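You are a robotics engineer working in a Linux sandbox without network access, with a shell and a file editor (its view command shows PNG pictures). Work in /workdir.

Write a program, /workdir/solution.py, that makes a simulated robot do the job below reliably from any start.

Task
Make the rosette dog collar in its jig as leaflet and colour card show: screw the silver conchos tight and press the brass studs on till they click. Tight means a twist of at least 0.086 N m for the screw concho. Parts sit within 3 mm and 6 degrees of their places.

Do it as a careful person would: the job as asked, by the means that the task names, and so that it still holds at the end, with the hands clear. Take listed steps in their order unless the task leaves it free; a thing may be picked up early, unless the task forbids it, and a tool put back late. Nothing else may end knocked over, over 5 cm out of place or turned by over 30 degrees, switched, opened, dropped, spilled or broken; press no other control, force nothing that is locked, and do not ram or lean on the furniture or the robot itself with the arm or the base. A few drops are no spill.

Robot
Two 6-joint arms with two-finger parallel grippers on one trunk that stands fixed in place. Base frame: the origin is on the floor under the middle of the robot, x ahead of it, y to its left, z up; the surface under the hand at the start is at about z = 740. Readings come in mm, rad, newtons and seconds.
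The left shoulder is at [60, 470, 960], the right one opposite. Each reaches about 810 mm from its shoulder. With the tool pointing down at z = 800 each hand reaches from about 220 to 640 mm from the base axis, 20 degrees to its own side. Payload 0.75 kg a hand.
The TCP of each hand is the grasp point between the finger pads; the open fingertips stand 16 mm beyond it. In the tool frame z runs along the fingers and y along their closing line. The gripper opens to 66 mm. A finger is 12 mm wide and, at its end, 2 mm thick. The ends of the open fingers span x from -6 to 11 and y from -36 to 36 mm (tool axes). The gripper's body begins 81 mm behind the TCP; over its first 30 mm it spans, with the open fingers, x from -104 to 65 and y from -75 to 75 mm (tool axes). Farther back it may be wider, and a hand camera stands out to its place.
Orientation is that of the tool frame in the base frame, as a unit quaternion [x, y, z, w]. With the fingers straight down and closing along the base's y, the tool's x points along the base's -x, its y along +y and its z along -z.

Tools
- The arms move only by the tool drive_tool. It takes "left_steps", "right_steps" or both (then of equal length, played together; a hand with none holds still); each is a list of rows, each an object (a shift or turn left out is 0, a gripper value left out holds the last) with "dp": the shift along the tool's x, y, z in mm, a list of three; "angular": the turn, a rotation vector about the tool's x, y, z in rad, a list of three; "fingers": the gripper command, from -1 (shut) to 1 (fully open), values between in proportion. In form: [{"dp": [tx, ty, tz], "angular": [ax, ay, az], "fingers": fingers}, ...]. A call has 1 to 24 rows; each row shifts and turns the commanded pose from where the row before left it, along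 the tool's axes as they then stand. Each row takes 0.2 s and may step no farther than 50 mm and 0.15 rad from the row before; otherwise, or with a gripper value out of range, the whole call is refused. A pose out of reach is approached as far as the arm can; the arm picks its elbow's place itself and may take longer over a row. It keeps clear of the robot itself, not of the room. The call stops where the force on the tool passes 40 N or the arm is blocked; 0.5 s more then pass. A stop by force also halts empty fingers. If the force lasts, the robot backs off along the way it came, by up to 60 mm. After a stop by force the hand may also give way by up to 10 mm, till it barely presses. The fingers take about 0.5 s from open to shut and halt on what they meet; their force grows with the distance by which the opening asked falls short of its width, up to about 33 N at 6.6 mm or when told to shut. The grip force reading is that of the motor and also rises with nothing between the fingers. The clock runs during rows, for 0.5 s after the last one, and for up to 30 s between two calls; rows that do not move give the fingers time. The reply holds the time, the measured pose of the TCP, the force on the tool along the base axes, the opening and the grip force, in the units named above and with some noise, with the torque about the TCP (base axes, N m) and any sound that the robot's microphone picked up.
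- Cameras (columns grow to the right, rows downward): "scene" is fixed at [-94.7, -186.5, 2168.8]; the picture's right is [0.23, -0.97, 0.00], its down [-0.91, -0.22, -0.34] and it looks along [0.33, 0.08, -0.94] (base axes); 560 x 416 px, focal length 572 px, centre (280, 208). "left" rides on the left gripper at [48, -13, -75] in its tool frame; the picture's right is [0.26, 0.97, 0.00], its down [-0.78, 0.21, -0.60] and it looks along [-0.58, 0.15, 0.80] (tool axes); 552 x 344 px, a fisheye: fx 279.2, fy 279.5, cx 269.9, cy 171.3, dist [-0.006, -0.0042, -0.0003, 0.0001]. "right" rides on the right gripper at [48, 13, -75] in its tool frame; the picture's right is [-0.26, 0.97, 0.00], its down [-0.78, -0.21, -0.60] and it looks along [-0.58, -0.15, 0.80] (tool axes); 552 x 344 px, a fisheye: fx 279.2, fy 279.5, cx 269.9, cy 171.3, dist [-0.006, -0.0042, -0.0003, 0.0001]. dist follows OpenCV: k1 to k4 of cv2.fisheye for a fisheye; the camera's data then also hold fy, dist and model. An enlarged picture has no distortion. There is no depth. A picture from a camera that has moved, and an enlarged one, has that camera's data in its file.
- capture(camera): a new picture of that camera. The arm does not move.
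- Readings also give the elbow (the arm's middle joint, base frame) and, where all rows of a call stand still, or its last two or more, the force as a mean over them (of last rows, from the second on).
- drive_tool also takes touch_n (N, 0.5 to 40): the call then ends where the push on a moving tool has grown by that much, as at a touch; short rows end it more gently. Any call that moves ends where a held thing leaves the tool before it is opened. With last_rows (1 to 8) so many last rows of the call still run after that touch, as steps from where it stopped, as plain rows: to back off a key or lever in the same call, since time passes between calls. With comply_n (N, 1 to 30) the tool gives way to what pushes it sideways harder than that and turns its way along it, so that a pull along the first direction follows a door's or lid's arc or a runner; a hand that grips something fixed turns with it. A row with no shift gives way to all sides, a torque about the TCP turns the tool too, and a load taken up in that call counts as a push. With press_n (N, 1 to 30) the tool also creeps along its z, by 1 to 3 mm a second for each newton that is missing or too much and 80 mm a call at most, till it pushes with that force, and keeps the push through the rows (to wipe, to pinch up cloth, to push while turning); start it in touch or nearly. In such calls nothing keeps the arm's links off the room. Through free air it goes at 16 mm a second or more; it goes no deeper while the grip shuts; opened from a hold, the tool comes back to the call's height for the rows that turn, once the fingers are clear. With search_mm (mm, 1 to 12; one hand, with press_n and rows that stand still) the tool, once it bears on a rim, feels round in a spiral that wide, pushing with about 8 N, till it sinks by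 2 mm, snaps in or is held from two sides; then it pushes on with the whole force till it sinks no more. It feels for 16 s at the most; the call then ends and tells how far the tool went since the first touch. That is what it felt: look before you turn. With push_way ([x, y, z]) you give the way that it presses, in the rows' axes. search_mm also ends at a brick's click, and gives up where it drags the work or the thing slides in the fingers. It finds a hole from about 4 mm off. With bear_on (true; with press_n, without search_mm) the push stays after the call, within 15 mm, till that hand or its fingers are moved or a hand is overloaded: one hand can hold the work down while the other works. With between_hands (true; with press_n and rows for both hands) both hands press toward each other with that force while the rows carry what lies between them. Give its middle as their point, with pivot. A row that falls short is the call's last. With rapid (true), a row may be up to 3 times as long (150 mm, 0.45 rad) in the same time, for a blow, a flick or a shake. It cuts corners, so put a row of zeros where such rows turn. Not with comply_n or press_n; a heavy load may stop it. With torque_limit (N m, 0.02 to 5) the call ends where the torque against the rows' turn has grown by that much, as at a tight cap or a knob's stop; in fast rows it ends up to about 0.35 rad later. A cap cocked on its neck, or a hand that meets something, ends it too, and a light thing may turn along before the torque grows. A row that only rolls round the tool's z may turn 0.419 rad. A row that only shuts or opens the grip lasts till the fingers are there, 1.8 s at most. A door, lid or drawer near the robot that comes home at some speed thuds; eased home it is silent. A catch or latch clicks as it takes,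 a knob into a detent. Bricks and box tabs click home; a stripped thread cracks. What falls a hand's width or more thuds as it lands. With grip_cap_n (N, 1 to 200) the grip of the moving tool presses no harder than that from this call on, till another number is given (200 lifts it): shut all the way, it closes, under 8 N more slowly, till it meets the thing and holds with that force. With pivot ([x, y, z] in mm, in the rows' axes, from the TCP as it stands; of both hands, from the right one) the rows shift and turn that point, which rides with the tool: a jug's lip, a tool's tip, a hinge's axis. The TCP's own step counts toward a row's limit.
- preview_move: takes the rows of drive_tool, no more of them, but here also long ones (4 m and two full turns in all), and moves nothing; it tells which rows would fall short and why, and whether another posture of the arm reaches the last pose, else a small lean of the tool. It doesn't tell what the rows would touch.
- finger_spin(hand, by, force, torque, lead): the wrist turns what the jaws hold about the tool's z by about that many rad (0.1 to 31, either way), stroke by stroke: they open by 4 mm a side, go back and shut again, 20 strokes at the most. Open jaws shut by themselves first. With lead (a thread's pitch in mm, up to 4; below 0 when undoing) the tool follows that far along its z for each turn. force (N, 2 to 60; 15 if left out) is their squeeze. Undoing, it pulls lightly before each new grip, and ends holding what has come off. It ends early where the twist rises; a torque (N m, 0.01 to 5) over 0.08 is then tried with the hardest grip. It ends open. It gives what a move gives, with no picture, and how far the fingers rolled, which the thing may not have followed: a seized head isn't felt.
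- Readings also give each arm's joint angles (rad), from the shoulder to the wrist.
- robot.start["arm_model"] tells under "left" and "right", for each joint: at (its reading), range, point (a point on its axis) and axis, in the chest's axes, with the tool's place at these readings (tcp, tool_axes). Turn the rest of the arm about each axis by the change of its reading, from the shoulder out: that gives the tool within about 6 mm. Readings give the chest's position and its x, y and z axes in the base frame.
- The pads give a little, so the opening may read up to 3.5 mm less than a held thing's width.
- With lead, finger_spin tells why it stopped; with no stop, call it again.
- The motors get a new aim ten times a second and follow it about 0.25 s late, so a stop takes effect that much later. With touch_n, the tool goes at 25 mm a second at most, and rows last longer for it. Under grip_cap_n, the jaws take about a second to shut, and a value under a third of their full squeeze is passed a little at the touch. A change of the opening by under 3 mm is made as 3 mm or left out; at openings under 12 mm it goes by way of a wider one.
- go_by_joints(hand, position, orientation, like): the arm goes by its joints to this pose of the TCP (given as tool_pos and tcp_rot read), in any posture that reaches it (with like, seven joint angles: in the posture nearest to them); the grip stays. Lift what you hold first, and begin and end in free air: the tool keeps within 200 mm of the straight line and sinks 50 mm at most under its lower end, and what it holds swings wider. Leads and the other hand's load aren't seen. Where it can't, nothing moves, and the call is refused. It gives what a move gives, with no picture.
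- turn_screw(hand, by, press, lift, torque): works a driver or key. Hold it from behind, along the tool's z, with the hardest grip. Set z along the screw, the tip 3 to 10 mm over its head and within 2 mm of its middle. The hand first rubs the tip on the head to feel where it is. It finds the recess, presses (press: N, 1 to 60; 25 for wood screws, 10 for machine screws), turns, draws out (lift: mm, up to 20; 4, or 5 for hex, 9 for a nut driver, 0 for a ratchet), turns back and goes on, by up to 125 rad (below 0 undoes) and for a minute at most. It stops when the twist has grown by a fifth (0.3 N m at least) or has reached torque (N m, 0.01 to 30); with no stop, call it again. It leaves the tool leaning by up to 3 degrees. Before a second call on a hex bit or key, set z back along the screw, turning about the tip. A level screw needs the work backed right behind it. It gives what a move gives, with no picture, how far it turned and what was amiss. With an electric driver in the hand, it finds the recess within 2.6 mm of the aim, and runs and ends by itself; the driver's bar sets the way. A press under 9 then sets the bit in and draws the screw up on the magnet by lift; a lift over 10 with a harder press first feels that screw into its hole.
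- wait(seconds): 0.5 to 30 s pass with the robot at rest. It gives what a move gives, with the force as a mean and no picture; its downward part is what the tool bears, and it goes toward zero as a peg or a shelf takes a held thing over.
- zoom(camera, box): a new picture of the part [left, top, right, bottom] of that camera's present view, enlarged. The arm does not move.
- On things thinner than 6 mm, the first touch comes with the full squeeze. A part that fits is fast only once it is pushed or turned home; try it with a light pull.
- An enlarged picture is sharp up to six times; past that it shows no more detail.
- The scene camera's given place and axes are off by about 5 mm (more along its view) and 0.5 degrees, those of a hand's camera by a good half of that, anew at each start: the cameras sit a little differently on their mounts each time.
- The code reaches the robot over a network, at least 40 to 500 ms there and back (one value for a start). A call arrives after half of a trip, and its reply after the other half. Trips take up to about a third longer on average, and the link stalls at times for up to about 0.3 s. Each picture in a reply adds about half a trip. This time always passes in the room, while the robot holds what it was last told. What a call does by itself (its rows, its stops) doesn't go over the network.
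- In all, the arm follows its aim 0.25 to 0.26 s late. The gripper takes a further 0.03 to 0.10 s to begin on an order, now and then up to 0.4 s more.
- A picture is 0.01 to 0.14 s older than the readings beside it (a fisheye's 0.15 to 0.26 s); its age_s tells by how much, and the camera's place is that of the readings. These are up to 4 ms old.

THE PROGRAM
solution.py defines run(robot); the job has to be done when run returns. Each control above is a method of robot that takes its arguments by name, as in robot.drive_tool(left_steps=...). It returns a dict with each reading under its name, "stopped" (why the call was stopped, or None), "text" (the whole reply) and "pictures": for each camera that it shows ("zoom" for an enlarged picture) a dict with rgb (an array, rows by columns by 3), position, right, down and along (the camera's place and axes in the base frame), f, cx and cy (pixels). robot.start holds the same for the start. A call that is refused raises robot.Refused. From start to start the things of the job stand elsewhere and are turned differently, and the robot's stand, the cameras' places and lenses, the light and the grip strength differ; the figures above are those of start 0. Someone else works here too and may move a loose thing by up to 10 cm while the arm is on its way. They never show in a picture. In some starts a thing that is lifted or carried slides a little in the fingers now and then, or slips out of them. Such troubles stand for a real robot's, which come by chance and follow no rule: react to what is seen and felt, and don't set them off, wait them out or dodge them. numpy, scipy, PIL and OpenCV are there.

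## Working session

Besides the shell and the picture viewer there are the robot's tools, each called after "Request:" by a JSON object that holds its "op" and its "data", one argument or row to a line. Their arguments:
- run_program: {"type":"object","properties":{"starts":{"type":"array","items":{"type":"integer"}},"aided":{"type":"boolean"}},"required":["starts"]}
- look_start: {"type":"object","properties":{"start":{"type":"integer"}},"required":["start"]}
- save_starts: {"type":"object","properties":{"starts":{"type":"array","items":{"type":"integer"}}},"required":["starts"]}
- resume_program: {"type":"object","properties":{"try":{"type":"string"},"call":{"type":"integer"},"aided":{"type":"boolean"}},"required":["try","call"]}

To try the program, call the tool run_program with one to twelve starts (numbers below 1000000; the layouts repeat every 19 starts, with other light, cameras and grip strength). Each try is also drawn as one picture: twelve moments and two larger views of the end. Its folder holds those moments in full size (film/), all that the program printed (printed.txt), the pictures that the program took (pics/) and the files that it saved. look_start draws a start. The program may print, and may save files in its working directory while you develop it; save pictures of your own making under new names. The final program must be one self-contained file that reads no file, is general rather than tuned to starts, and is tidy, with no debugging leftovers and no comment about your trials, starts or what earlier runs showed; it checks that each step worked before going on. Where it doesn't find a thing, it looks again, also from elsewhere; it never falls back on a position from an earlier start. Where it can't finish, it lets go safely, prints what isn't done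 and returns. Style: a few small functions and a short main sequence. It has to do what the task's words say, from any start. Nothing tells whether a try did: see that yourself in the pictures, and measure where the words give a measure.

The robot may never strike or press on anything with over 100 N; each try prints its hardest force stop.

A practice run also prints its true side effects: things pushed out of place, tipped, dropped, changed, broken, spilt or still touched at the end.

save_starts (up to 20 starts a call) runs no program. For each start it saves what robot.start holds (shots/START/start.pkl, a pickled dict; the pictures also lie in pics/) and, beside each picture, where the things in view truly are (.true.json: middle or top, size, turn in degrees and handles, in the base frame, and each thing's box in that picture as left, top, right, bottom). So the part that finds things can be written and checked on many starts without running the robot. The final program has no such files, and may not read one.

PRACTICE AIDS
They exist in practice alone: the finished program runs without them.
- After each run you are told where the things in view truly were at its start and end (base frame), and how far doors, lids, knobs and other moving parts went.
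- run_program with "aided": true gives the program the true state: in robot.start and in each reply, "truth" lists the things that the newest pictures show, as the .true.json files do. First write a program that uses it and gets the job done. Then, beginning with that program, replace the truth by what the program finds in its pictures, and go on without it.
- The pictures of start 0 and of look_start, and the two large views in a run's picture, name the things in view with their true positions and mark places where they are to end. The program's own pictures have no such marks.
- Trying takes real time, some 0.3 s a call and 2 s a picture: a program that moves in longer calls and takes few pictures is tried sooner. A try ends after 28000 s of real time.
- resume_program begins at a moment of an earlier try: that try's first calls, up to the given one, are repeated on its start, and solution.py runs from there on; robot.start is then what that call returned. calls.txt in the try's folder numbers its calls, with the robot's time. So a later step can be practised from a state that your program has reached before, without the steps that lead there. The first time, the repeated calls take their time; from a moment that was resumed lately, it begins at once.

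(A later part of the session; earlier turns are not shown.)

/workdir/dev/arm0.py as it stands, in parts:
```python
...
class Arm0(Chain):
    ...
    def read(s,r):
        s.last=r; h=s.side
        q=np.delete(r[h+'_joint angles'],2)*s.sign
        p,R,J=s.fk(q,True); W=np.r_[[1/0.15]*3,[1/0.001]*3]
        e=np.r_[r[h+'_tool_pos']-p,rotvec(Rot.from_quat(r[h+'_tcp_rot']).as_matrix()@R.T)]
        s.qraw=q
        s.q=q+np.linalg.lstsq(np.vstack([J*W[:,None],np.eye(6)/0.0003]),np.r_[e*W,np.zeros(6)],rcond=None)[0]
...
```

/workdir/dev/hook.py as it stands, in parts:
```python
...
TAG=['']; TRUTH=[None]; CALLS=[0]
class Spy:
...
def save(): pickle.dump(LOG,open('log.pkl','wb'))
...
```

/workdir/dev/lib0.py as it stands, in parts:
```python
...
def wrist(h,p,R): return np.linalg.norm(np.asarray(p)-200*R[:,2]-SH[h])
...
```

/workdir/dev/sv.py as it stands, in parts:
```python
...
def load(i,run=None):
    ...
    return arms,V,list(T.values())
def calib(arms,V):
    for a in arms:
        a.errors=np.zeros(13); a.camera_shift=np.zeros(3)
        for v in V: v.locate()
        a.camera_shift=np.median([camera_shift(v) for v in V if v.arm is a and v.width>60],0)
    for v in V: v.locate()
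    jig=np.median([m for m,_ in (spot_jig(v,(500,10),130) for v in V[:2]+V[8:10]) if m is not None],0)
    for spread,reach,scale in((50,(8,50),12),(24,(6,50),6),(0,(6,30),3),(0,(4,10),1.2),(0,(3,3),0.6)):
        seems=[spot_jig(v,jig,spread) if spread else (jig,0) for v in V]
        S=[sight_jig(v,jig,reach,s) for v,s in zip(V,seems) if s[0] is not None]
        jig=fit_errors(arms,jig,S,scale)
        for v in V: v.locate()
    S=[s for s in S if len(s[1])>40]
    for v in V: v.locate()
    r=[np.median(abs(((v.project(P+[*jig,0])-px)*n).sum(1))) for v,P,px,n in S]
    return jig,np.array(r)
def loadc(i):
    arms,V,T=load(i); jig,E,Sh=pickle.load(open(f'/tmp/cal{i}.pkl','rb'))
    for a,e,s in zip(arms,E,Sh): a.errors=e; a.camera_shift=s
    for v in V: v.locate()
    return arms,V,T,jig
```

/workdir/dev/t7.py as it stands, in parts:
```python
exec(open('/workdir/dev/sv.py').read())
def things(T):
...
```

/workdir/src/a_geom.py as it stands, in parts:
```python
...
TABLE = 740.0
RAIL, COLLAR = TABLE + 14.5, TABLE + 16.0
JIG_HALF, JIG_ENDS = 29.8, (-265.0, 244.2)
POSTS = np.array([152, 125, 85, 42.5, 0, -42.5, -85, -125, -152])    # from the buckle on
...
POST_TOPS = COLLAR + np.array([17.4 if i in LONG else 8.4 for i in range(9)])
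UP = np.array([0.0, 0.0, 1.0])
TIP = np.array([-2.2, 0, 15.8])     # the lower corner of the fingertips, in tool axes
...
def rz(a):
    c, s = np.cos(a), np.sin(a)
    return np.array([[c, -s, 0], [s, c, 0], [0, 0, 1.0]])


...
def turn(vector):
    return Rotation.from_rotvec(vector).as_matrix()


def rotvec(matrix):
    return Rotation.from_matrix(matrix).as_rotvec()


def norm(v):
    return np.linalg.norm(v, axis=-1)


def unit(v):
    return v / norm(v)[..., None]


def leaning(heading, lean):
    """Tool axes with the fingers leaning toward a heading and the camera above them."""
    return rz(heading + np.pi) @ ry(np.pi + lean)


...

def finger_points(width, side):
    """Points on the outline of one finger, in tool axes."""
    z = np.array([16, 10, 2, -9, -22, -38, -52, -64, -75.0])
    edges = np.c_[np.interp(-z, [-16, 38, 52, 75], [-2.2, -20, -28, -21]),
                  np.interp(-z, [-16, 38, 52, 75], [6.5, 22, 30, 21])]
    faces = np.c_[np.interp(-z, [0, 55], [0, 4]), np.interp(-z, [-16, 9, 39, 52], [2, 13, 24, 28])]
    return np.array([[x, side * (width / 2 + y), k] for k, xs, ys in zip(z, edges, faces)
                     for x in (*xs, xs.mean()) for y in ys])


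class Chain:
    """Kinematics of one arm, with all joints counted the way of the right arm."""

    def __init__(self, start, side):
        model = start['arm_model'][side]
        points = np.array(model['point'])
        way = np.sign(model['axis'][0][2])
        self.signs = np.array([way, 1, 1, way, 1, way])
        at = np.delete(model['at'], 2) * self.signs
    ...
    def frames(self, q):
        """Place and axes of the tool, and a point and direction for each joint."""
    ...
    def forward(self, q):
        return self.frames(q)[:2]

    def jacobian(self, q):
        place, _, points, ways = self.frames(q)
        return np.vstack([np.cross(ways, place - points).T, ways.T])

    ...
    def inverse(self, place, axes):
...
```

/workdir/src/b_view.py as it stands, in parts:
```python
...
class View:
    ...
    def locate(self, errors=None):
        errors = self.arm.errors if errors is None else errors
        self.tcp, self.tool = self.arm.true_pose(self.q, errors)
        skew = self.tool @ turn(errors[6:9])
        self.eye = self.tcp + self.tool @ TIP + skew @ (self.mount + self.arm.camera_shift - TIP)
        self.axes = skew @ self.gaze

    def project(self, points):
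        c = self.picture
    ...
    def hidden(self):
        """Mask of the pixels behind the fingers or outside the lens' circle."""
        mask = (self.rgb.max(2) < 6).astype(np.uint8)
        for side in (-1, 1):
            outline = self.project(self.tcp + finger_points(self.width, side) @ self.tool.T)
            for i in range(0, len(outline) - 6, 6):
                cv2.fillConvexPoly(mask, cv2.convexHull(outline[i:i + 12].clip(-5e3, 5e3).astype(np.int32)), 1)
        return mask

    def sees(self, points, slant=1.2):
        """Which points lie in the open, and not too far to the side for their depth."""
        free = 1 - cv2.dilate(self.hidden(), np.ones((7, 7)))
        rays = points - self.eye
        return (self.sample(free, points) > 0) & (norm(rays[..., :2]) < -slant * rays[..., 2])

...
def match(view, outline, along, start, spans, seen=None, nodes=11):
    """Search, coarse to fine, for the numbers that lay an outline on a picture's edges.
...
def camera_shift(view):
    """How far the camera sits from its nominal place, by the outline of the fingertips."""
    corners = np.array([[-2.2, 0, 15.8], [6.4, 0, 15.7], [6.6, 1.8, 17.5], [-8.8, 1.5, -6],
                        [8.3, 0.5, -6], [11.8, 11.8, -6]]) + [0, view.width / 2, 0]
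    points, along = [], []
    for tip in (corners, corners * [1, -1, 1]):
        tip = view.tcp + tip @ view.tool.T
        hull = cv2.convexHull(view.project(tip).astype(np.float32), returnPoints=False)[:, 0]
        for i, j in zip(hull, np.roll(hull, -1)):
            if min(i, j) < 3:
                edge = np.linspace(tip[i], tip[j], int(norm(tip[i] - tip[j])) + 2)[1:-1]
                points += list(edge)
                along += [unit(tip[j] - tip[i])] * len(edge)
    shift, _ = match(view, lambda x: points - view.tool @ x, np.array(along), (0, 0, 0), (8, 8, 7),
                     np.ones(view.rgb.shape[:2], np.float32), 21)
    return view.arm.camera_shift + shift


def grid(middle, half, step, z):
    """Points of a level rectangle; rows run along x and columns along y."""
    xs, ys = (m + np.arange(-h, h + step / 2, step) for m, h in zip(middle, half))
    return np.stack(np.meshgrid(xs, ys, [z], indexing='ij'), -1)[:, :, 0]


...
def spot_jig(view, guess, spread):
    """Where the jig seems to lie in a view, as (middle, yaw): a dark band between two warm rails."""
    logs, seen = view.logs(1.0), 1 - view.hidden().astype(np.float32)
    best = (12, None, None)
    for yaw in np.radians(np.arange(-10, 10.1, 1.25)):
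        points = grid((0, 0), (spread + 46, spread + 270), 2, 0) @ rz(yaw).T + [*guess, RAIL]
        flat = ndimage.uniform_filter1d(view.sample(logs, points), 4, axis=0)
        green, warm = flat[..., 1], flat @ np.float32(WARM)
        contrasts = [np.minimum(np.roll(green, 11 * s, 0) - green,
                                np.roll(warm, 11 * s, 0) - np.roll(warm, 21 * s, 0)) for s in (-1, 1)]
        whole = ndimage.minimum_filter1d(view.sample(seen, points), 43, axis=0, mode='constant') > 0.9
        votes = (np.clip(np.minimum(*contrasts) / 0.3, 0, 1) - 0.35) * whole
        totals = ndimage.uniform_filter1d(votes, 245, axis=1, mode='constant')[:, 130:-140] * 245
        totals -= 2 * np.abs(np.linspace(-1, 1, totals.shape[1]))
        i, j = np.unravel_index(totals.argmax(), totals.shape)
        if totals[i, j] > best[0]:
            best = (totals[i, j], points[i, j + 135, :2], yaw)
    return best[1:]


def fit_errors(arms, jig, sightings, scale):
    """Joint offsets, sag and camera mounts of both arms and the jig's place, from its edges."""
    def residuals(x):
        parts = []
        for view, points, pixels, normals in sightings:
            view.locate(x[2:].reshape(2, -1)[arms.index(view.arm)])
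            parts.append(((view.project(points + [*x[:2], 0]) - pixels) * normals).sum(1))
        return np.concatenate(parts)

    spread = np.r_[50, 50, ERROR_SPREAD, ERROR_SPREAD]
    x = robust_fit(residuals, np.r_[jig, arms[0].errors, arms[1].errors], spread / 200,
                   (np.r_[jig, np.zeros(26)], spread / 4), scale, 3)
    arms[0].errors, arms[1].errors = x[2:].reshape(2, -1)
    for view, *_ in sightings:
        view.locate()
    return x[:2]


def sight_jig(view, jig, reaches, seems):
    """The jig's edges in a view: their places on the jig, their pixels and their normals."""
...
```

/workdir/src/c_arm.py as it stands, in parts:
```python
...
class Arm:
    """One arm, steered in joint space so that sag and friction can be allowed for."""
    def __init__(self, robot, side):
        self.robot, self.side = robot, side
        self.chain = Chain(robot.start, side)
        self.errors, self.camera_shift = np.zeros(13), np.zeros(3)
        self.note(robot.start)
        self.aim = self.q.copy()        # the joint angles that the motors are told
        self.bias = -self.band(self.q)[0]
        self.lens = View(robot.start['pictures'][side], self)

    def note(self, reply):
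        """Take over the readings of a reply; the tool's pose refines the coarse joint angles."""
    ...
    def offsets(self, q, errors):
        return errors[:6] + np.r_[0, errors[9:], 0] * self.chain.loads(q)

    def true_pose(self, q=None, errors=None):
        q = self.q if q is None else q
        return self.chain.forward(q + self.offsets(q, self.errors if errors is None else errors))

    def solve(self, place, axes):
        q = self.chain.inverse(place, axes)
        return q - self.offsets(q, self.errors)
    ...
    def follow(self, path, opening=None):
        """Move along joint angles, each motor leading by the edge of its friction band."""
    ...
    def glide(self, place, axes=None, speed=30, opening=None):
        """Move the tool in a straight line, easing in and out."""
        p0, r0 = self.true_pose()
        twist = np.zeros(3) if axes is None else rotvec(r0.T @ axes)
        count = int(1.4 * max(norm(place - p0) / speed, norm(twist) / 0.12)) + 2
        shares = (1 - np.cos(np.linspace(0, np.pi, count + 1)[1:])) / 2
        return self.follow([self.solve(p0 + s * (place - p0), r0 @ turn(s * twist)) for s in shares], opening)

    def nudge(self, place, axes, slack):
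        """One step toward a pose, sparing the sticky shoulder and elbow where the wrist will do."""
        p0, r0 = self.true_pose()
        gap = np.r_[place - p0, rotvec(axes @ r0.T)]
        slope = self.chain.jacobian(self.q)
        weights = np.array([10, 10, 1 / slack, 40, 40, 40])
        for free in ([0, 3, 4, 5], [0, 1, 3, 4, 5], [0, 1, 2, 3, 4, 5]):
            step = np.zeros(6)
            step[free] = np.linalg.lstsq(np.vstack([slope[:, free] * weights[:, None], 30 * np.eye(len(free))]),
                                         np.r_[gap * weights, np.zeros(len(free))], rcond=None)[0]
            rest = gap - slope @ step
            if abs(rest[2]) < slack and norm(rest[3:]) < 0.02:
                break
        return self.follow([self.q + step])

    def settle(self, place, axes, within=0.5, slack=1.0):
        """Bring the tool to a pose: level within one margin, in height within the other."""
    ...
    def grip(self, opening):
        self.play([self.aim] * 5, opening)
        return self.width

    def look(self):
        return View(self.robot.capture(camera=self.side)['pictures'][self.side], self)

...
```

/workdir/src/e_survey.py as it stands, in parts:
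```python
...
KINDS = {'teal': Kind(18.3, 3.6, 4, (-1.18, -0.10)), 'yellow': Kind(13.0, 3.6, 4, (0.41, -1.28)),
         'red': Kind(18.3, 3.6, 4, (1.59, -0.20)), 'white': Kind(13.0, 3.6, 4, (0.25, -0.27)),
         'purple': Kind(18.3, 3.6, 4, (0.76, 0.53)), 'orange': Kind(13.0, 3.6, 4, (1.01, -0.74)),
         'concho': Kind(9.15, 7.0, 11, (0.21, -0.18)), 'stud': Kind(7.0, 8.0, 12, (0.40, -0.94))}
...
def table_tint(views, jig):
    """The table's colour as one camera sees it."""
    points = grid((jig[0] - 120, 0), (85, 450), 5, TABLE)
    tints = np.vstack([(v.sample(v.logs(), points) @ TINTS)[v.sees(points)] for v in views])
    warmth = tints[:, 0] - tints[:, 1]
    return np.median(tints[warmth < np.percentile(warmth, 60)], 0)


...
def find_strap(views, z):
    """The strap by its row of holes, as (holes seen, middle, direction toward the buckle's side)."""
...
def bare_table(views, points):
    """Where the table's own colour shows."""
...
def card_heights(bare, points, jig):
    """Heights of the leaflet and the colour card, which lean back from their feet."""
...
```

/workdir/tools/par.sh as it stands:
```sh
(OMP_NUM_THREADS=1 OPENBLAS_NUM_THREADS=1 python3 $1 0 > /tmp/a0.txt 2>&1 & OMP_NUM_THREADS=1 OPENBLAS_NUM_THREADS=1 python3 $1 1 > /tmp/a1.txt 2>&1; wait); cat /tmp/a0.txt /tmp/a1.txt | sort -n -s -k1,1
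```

View /tmp/m.png

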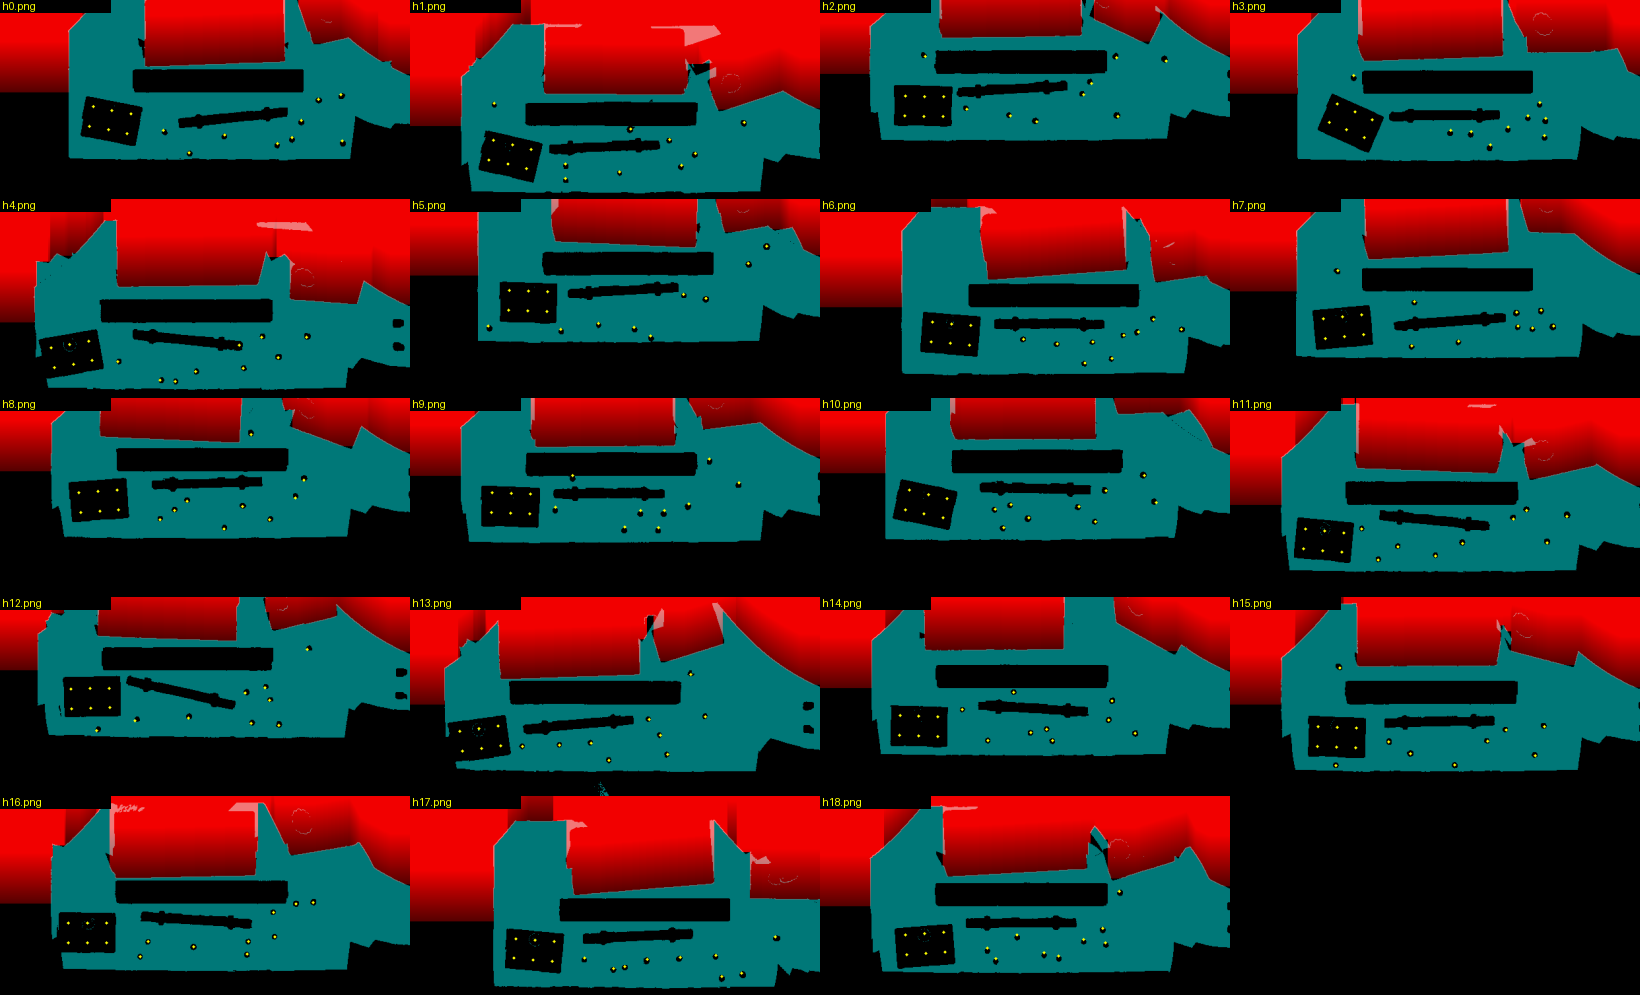

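```bash
cd /workdir
cat > src/d_plan.py <<'E'

# ---------------------------------------------------------------- postures and paths
def box_points(xs, ys, zs, step=14):
    spans = [np.linspace(a, b, int((b - a) / step) + 2) for a, b in (xs, ys, zs)]
    return np.stack(np.meshgrid(*spans), -1).reshape(-1, 3)


HAND_BODY = np.vstack([box_points((-22, 22), (-76, 76), (-102, -74)),       # finger rail
                       box_points((36, 66), (-26, 26), (-95, -64)),         # camera
                       box_points((-112, 66), (-24, 24), (-150, -106)),     # brackets
                       box_points((-36, 36), (-36, 36), (-240, -150), 36)])     # wrist
LEAN = np.radians(35)
HEADINGS = np.radians(np.arange(-180, 180, 3))
CELLS = grid((470, 0), (430, 760), 2.0, TABLE)


def cell_values(chart, points):
    """What a chart of the table holds at some points."""
    index = np.rint((points[..., :2] - CELLS[0, 0, :2]) / 2).astype(int)
    return chart[tuple(np.moveaxis(np.clip(index, 0, np.array(chart.shape) - 1), -1, 0))]


def headroom(heights, points):
    """How far the lowest of some points is above what stands under it."""
    return (points[..., 2] - cell_values(heights, points)).min()


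def joint_room(q):
    """How far a posture is from the joints' ends, the stretched elbow and the straight wrist."""
    return min(q[2] - 0.47, 2.8 - q[2], 2.97 - abs(q[3]), q[4] - 0.2, 2.07 - q[4], 3.0 - abs(q[5]))


def postures(arm, tip, heights, opening, lean=LEAN, headings=HEADINGS):
    """The ways to have the fingertips at a place, as (cost, heading, joint angles), best first."""
    fingers = np.vstack([finger_points(opening, side, 3) for side in (-1, 1)]) - TIP
    ways = []
    for heading in headings:
        axes = leaning(heading, lean)
        q = arm.solve(tip, axes)
        room = min(joint_room(q), joint_room(arm.solve(tip + 45 * UP, axes)))
        if room < 0:
            continue
        near = headroom(heights, tip + fingers @ axes.T + [0, 0, 2])
        body = headroom(heights, tip + (HAND_BODY - TIP) @ axes.T) - 6
        if body > 0:
            cost = 0.05 / (room + 0.05) + 2 / (body + 2) + 0.3 * max(0, 0.6 - q[4]) + 0.2 * max(0, -near)
            ways.append((cost, heading, q))
    return sorted(ways, key=lambda way: way[0])


def travel(arm, q, heights, load=np.zeros((0, 3))):
    """Go to a posture by the joints, arching over whatever is in the way of hand and load."""
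    hand = np.vstack([np.vstack([HAND_BODY, finger_points(arm.width, -1), finger_points(arm.width, 1)]) - TIP, load])
    count = int(np.abs((q - arm.q) * [3, 3, 2, 1, 1, 1]).max() / 0.09) + 3
    shares = np.linspace(0, 1, count + 1)[1:, None]
    line = arm.q + (1 - np.cos(np.pi * shares)) / 2 * (q - arm.q)
    best = (-np.inf, line)
    for arch in np.arange(0, 0.8, 0.04):
        path = line + arch * np.sin(np.pi * shares).clip(0) ** 0.7 * [0, -1, 0.5, 0, 0, 0]
        path[:, 2] = np.minimum(path[:, 2], np.maximum(line[:, 2], 2.6))
        rooms = np.array([headroom(heights, p + hand @ r.T) for p, r in map(arm.true_pose, path)])
        best = max(best, (rooms.min(), path), key=lambda way: way[0])
        if rooms.min() > min(14, rooms[0] - 2, rooms[-1] - 2):
            break
    return arm.follow(list(best[1]))
E
python3 - <<'E'
s=open('src/a_geom.py').read()
a=s.index("def finger_points"); b=s.index("class Chain")
s=s[:a]+'''def finger_points(width, side, step=9):
    """Points on the outline of one finger, in tool axes."""
    z = np.r_[np.arange(16, -22, -step), -22, -38, -52, -64, -75]
    edges = np.c_[np.interp(-z, [-16, 38, 52, 75], [-2.2, -20, -28, -21]),
                  np.interp(-z, [-16, 38, 52, 75], [6.5, 22, 30, 21])]
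    faces = np.c_[np.interp(-z, [0, 55], [0, 4]), np.interp(-z, [-16, 9, 39, 52], [2, 13, 24, 28])]
    return np.array([[x, side * (width / 2 + y), k] for k, xs, ys in zip(z, edges, faces)
                     for x in (*xs, xs.mean()) for y in ys])


'''+s[b:]
open('src/a_geom.py','w').write(s)
# poses now refer to the fingertips' corner
s=open('src/c_arm.py').read()
s=s.replace('''        q = self.q if q is None else q
        return self.chain.forward(q + self.offsets(q, self.errors if errors is None else errors))

    def solve(self, place, axes):
        q = self.chain.inverse(place, axes)''','''        """Where the fingertips truly are, and the tool's axes."""
        q = self.q if q is None else q
        place, axes = self.chain.forward(q + self.offsets(q, self.errors if errors is None else errors))
        return place + axes @ TIP, axes

    def solve(self, tip, axes):
        q = self.chain.inverse(tip - axes @ TIP, axes)''')
s=s.replace("slope = self.chain.jacobian(self.q)\n","slope = self.chain.jacobian(self.q, TIP)\n")
s=s.replace("        self.note(robot.start)\n","        self.table_tint = np.zeros(2)\n        self.note(robot.start)\n")
open('src/c_arm.py','w').write(s)
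s=open('src/a_geom.py').read()
s=s.replace('''    def jacobian(self, q):
        place, _, points, ways = self.frames(q)
        return np.vstack([np.cross(ways, place - points).T, ways.T])''','''    def jacobian(self, q, point=(0, 0, 0)):
        place, axes, points, ways = self.frames(q)
        return np.vstack([np.cross(ways, place + axes @ point - points).T, ways.T])''')
open('src/a_geom.py','w').write(s)
s=open('src/b_view.py').read()
s=s.replace("self.tcp, self.tool = self.arm.true_pose","self.tip, self.tool = self.arm.true_pose").replace("self.eye = self.tcp + self.tool @ TIP + skew","self.eye = self.tip + skew")
s=s.replace("self.project(self.tcp + finger_points(self.width, side) @ self.tool.T)","self.project(self.tip + (finger_points(self.width, side) - TIP) @ self.tool.T)")
s=s.replace("tip = view.tcp + tip @ view.tool.T","tip = view.tip + (tip - TIP) @ view.tool.T")
s+='''

def calibrate(arms, views, jig):
    """Fit both arms' errors and the jig's place to the survey's views, ever more narrowly."""
    for arm in arms:
        arm.camera_shift = np.median([camera_shift(view) for view in views if view.arm is arm], 0)
    for spread, reaches, scale in ((50, (8, 50), 12), (24, (6, 50), 6), (0, (6, 30), 3),
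                                   (0, (4, 10), 1.2), (0, (3, 3), 0.6)):
        seems = [spot_jig(view.locate(), jig, spread) if spread else (jig, 0) for view in views]
        sightings = [sight_jig(view.locate(), jig, reaches, seen) for view, seen in zip(views, seems) if seen]
        jig = fit_errors(arms, jig, sightings, scale)
    for arm in arms:
        arm.table_tint = table_tint([view.locate() for view in views if view.arm is arm], jig)
    return jig
'''
s=s.replace("        self.axes = skew @ self.gaze\n","        self.axes = skew @ self.gaze\n        return self\n")
s=s.replace("best = (12, None, None)","best = (12,)").replace('''    for view, *_ in sightings:
        view.locate()
''','')
open('src/b_view.py','w').write(s)
s=open('dev/sv.py').read()
a=s.index("def calib"); b=s.index("def loadc")
open('dev/sv.py','w').write(s[:a]+s[b:])
E
cat > src/f_bench.py <<'E'

# ---------------------------------------------------------------- the bench
class Trouble(Exception):
    """A step that did not work."""


class Bench:
    """The two arms and what is known of the things on the table."""
    DECK = (178, 836)       # front edge and top of the robot's own deck
    LOOKS = ((-100, 130, 920, -5), (-60, 130, 865, -22), (-80, 230, 865, 15), (-70, 150, 865, -58),
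             (-60, 170, 815, -10), (-130, 20, 935, -25))       # from the jig: x, y, height, heading

    def __init__(self, robot):
        self.arms = [Arm(robot, side) for side in ('left', 'right')]
        self.jig = np.array([430.0, 0])
        self.low = np.full(CELLS.shape[:2], TABLE)
        self.parts = []
        self.assume_leaflet()

    def assume_leaflet(self):
        self.tall = np.clip(TABLE + 1.7 * (CELLS[..., 0] - self.jig[0] - 30), TABLE, TABLE + 270)

    def post(self, index):
        return np.array([self.jig[0], self.jig[1] + POSTS[index], POST_TOPS[index]])

    def heights(self, without=None):
        """How high things stand, with a slope round the low ones."""
        low = self.low.copy()
        for part in self.parts:
            if part is not without:
                kind = KINDS[part.name]
                inside = norm(CELLS[..., :2] - part.place[:2]) < kind.radius + 1
                low[inside] = np.maximum(low[inside], part.place[2] + kind.height)
        for _ in range(5):
            low = np.maximum(low, cv2.dilate(low, np.ones((3, 3))) - 6)
        return np.maximum(np.where(CELLS[..., 0] < self.DECK[0], self.DECK[1], low), self.tall)

    def park(self, arm):
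        out = np.sign(arm.chain.shoulder[1])
        q = np.array([0.1 * out, -0.25, 1.75, arm.q[3] / 2, 1.2, arm.q[5]])
        if np.abs(q - arm.q)[:3].max() > 0.15:
            travel(arm, q, self.heights())

    def use(self, arm):
        """Get the other arm out of the way."""
        self.park(self.arms[arm is self.arms[0]])

    def look_from(self, arm, tip, heading):
        """A picture from above a place, as near to a heading as the arm can."""
        heights = self.heights()
        for rise in (0, 40, 80):
            ways = postures(arm, tip + rise * UP, heights + 15, 66)
            if ways:
                self.use(arm)
                way = min(ways, key=lambda way: 0.3 * way[0] + abs(np.angle(np.exp(1j * (way[1] - heading)))))
                travel(arm, way[2], heights)
                return arm.look()

    def find_jig(self):
        for place in ((390, 130, 925), (430, 60, 990), (340, 60, 940)):
            for arm, out in zip(self.arms, (1, -1)):
                view = self.look_from(arm, np.array(place) * [1, out, 1], 0)
                seen = view and spot_jig(view, (500, 0), 130)
                if seen:
                    self.jig = seen[0]
                    return self.assume_leaflet()
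        raise Trouble('the jig was not found')

    def learn(self):
        """Find the jig, calibrate arms and cameras on it and chart the table."""
        self.find_jig()
        views = []
        for arm, out in zip(self.arms, (1, -1)):
            for x, y, z, heading in self.LOOKS:
                views.append(self.look_from(arm, np.r_[self.jig + [x, out * y], z], out * np.radians(heading)))
                seen = views[-1] and len(views) < 3 and spot_jig(views[-1], self.jig, 90)
                self.jig = seen[0] if seen else self.jig
            views += self.look_round(arm)
        views = list(filter(None, views))
        self.jig = calibrate(self.arms, views, self.jig)
        self.chart(views)
        self.tall = card_heights(self.bare, CELLS, self.jig)
        return views

    def look_round(self, arm):
        out = np.sign(arm.chain.shoulder[1])
        return [self.look_from(arm, np.array([self.jig[0] + x, out * y, 935]), out * heading)
                for x, y, heading in ((-170, 260, 0), (-170, 440, 0.3), (-40, 400, 0.3))]

    def chart(self, views):
        """Note where the table is bare, and how high the jig, the board and the rest stand."""
        self.bare = bare_table(views, CELLS)
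        x, y = np.moveaxis(CELLS[..., :2] - self.jig, -1, 0)
        on_jig = (abs(x) < JIG_HALF + 4) & (y > JIG_ENDS[0] - 4) & (y < JIG_ENDS[1] + 4)
        labels, _ = ndimage.label(~self.bare & ~on_jig)
        large = (np.bincount(labels.ravel()) > 110)[labels] & (labels > 0)
        self.low = np.where(large, TABLE + 18, TABLE)
        self.low[(abs(x) < JIG_HALF) & on_jig] = COLLAR
E
cat > src/g_strap.py <<'E'

# ---------------------------------------------------------------- the strap
def circle(radius, count):
    """Points of a level circle about the origin, and its direction at them."""
    angles = np.linspace(0, 2 * np.pi, count, endpoint=False)
    spokes = np.c_[np.cos(angles), np.sin(angles), 0 * angles]
    return radius * spokes, np.cross(UP, spokes)


def long_outline(edges, ends, rings):
    """Straight edges along y, each (x, z), and rings on the middle line, each (y, z, radius)."""
    ys = np.arange(*ends, 2.5)
    parts = [(np.c_[0 * ys + x, ys, 0 * ys + z], np.outer(ys * 0 + 1, [0, 1, 0])) for x, z in edges]
    parts += [(circle(r, 20)[0] + [0, y, z], circle(r, 20)[1]) for y, z, r in rings]
    return tuple(map(np.vstack, zip(*parts)))


STRAP = long_outline([(-12, 0), (12, 0)], (-166, 167), [(y, 0, 3.1) for y in POSTS])


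def find_long(view, outline, middle, axes, reach, seen=None):
    """Middle and axes of the strap or the jig, starting from a guess, and how clearly it shows."""
    points, along = middle + outline[0] @ axes.T, outline[1] @ axes.T
    shown = view.sees(points, 1.0) if seen is None else view.sees(points, 1.0) & seen(points)
    if shown.sum() < 30:
        return middle, axes, 0
    points, along = points[shown], along[shown]
    pivot = middle + axes[:, 1] * ((points.mean(0) - middle) @ axes[:, 1])
    ways = np.array([axes[:, 0], axes[:, 1], unit(view.eye - pivot)])
    swing = 1 / (1.5 * norm(points.std(0)))

    def moved(x, points=points):
        x = np.pad(x, (0, 5 - len(x)))
        twist = turn(swing * (x[2] * UP + x[4] * axes[:, 0]))
        return pivot + x[[0, 1, 3]] @ ways + (points - pivot) @ twist.T

    x, _ = match(view, moved, along, (0, 0, 0), (reach, reach, min(reach, 3)), nodes=13)
    x, clarity = match(view, moved, along, np.r_[x, 0, 0], (0.5, 0.5, 0.5, 3, 3), nodes=7)
    return moved(x, middle), (moved(x, middle + axes.T) - moved(x, middle)).T, clarity


def sight_collar(bench, view, seen):
    """Middle and axes of the collar's top as this view has them."""
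    edges = [(s * JIG_HALF, TABLE if s * (view.eye[0] - bench.jig[0]) > JIG_HALF else RAIL) for s in (-1, 1)]
    edges = np.array(edges + [(-16.5, RAIL), (16.5, RAIL)]) - [0, COLLAR]
    outline = long_outline(edges, (-220, 180), [(y, z - COLLAR - 1.5, 2.1) for y, z in zip(POSTS, POST_TOPS)] * 2)
    return find_long(view, outline, np.r_[bench.jig, COLLAR], np.eye(3), 5, seen)


def strap_grips(bench, middle, axes):
    """Ways to take the strap that also serve over the jig, as (cost, arm, place along it, lean), best first."""
    heights, grips = bench.heights(), []
    for arm, out in zip(bench.arms, (1, -1)):
        heading = np.arctan2(*(-out * axes[1::-1, 1]))
        for along, lean in itertools.product(out * np.array([0, 21, 42.5, 64, 85]), np.radians([35, 40])):
            there = postures(arm, middle + along * axes[:, 1] - 6 * UP, heights, 38, lean, [heading])
            here = postures(arm, np.r_[bench.jig + [0, along], COLLAR + 1], heights, 32, lean, [-out * np.pi / 2])
            if there and here:
                grips.append((there[0][0] + here[0][0] + abs(along) / 80 + lean, arm, along, leaning(heading, lean)))
    return sorted(grips, key=lambda grip: grip[0])
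E
cat > dev/e13.py <<'E'
def run(robot):
    robot=Spy(robot)
    try: main(robot)
    finally: save()
def ang(R): return np.degrees(rotvec(R))
def main(robot):
    TAG[0]='survey'; B=Bench(robot); V=B.learn(); print('jig',B.jig,CALLS)
    n,mid,way=find_strap(V,758); ax=rz(np.arctan2(-way[0],way[1]))
    G=strap_grips(B,mid,ax); print([(round(g[0],2),g[1].side,g[2]) for g in G])
    _,a,u,tool=G[0]; B.use(a); H=B.heights()
    tip=lambda: mid+u*ax[:,1]-6.5*UP
    travel(a,a.solve(tip()+45*UP,tool),H); TAG[0]='strap high'
    m2,ax2,c=find_long(a.look(),STRAP,mid,ax,8); print('high',m2-mid,ang(ax2@ax.T),c); tool=rz(rotvec(ax2@ax.T)[2])@tool; mid,ax=m2,ax2
    a.glide(tip()+14*UP,tool,opening=38); a.settle(tip()+14*UP,tool,1); TAG[0]='strap low'
    m2,ax2,c=find_long(a.look(),STRAP,mid,ax,3); print('low',m2-mid,ang(ax2@ax.T),c); tool=rz(rotvec(ax2@ax.T)[2])@tool; mid,ax=m2,ax2
    a.glide(tip(),tool); print(a.settle(tip(),tool,0.7,0.7))
    m2,ax2,c=find_long(a.look(),STRAP,mid,ax,3); print('down',m2-mid,ang(ax2@ax.T),c)
    print('w',a.grip(0),a.reply[a.side+'_gripper_force']); TAG[0]='strap held'
    m2,ax2,c=find_long(a.look(),STRAP,mid,ax,3); print('shut',m2-mid,ang(ax2@ax.T),c)
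    p,R=a.true_pose(); hm,ha=R.T@(m2-p),R.T@ax2
    def held():
        nonlocal hm,ha
        v=a.look(); m,x,c=find_long(v,STRAP,v.tip+v.tool@hm,v.tool@ha,3); h2,a2=v.tool.T@(m-v.tip),v.tool.T@x
        print(' held',v.tool@(h2-hm),ang(v.tool@a2@ha.T@v.tool.T),round(c,2),'abs',ang(x),'w',a.width); hm,ha=h2,a2; return v
    a.glide(p+32*UP); held()
    cm,ca=np.r_[B.jig,COLLAR],np.eye(3)
    def goal(dx,h):
        R=ca@ha.T; R=turn(ca[:,1]*-((R[:,1])@ca[:,2])*np.sign(R[:,1]@ca[:,0])*-1*0)@R
        return cm+ca@[dx,0,4+h]-R@hm,R
    def collar(v):
        nonlocal cm,ca
        sm,sa=v.tip+v.tool@hm,v.tool@ha
        def seen(P):
            r=P-v.eye; t=((sm-v.eye)@sa[:,2])/(r@sa[:,2]); return abs((v.eye+r*t[:,None]-sm)@sa[:,0])>13.5
        m,x,c=sight_collar(B,v,seen); print(' collar',m-[*B.jig,COLLAR],ang(x),round(c,2)); return m,x
    a.glide(*goal(-30,28)); a.settle(*goal(-30,26),1); TAG[0]='strap aside'; cm,ca=collar(held())
    a.glide(*goal(0,22)); a.settle(*goal(0,21),0.4); TAG[0]='strap over'; m,x=collar(held()); cm[0]=m[0]; ca=x
    print(a.settle(*goal(0,20),0.3)); collar(held())
    for h in(15,10,6,3):
        a.glide(*goal(0,h),speed=3); p,R=a.true_pose(); print(h,p-goal(0,h)[0],ang(R@goal(0,h)[1].T),a.reply[a.side+'_force']); TAG[0]='strap down'; collar(held())
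    a.grip(33); a.look(); a.glide(a.true_pose()[0]+45*UP); a.grip(66); a.look()
    a.glide(a.true_pose()[0]+80*UP); a.look()
E
tools/build.sh dev/hook.py dev/e13.py
```

```text
(no output)
```

Request:
{"op": "run_program", "data": {
  "starts": [11],
  "aided": true
}}

```text
start 11: the program crashed; ended at 191 s after 57 calls; force stops 0; side effects: none; picture: runs/021_start11/film.png
truly, at the start (base frame, mm): face strap middle [407.0, 3.0, 756.0], turned -95.0 degrees; large leather rosette middle [379.0, 335.0, 760.0], turned -96.0 degrees; large leather rosette middle [373.0, 277.0, 760.0], turned -96.0 degrees; large leather rosette middle [385.0, 392.0, 760.0], turned -96.0 degrees; small leather rosette middle [314.0, 283.0, 760.0], turned -96.0 degrees; small leather rosette middle [325.0, 398.0, 760.0], turned -96.0 degrees; small leather rosette middle [319.0, 340.0, 760.0], turned -96.0 degrees; screw concho middle [423.0, -400.0, 745.0], turned -110.0 degrees; screw concho middle [343.0, -340.0, 745.0], turned 154.0 degrees; screw concho middle [341.0, -84.0, 745.0], turned -14.0 degrees; brass stud middle [384.0, 222.0, 746.0], turned -2.0 degrees; brass stud middle [440.0, -278.0, 746.0], turned 100.0 degrees; brass stud middle [330.0, 113.0, 746.0], turned -107.0 degrees; brass stud middle [303.0, -2.0, 746.0], turned 62.0 degrees; brass stud middle [415.0, -238.0, 746.0], turned -72.0 degrees; brass stud middle [291.0, 172.0, 746.0], turned 61.0 degrees
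truly, at the end (base frame, mm): face strap middle [407.0, 3.0, 756.0], turned -95.0 degrees; large leather rosette middle [379.0, 335.0, 760.0], turned -96.0 degrees; large leather rosette middle [373.0, 277.0, 760.0], turned -96.0 degrees; large leather rosette middle [385.0, 392.0, 760.0], turned -96.0 degrees; small leather rosette middle [314.0, 283.0, 760.0], turned -96.0 degrees; small leather rosette middle [325.0, 398.0, 760.0], turned -96.0 degrees; small leather rosette middle [319.0, 340.0, 760.0], turned -96.0 degrees; screw concho middle [423.0, -400.0, 745.0], turned -110.0 degrees; screw concho middle [343.0, -340.0, 745.0], turned 154.0 degrees; screw concho middle [341.0, -84.0, 745.0], turned -14.0 degrees; brass stud middle [384.0, 222.0, 746.0], turned -2.0 degrees; brass stud middle [440.0, -278.0, 746.0], turned 100.0 degrees; brass stud middle [330.0, 113.0, 746.0], turned -107.0 degrees; brass stud middle [303.0, -2.0, 746.0], turned 62.0 degrees; brass stud middle [415.0, -238.0, 746.0], turned -72.0 degrees; brass stud middle [291.0, 172.0, 746.0], turned 61.0 degrees
jig [489.01  20.2 ] [53]
[(np.float64(0.92), 'left', np.float64(0.0)), (np.float64(1.0), 'right', np.float64(-0.0)), (np.float64(1.14), 'left', np.float64(0.0)), (np.float64(1.16), 'left', np.float64(21.0)), (np.float64(1.22), 'right', np.float64(-0.0)), (np.float64(1.24), 'right', np.float64(-21.0)), (np.float64(1.31), 'left', np.float64(21.0)), (np.float64(1.42), 'right', np.float64(-21.0)), (np.float64(1.42), 'left', np.float64(42.5)), (np.float64(1.5), 'right', np.float64(-42.5)), (np.float64(1.58), 'left', np.float64(42.5)), (np.float64(1.66), 'right', np.float64(-42.5)), (np.float64(1.69), 'left', np.float64(64.0)), (np.float64(1.78), 'right', np.float64(-64.0)), (np.float64(1.84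), 'left', np.float64(64.0)), (np.float64(1.92), 'right', np.float64(-64.0)), (np.float64(2.04), 'left', np.float64(85.0)), (np.float64(2.04), 'right', np.float64(-85.0)), (np.float64(2.18), 'right', np.float64(-85.0)), (np.float64(2.28), 'left', np.float64(85.0))]
Traceback (most recent call last):
  File "solution.py", line 839, in run
    try: main(robot)
         ~~~~^^^^^^^
  File "solution.py", line 849, in main
    m2,ax2,c=find_long(a.look(),STRAP,mid,ax,8); print('high',m2-mid,ang(ax2@ax.T),c); tool=rz(rotvec(ax2@ax.T)[2])@tool; mid,ax=m2,ax2
             ~~~~~~~~~^^^^^^^^^^^^^^^^^^^^^^^^^
  File "solution.py", line 778, in find_long
    points, along = points[shown], along[shown]
                    ~~~~~~^^^^^^^
IndexError: boolean index did not match indexed array along axis 1; size of axis is 3 but size of corresponding boolean axis is 448
```

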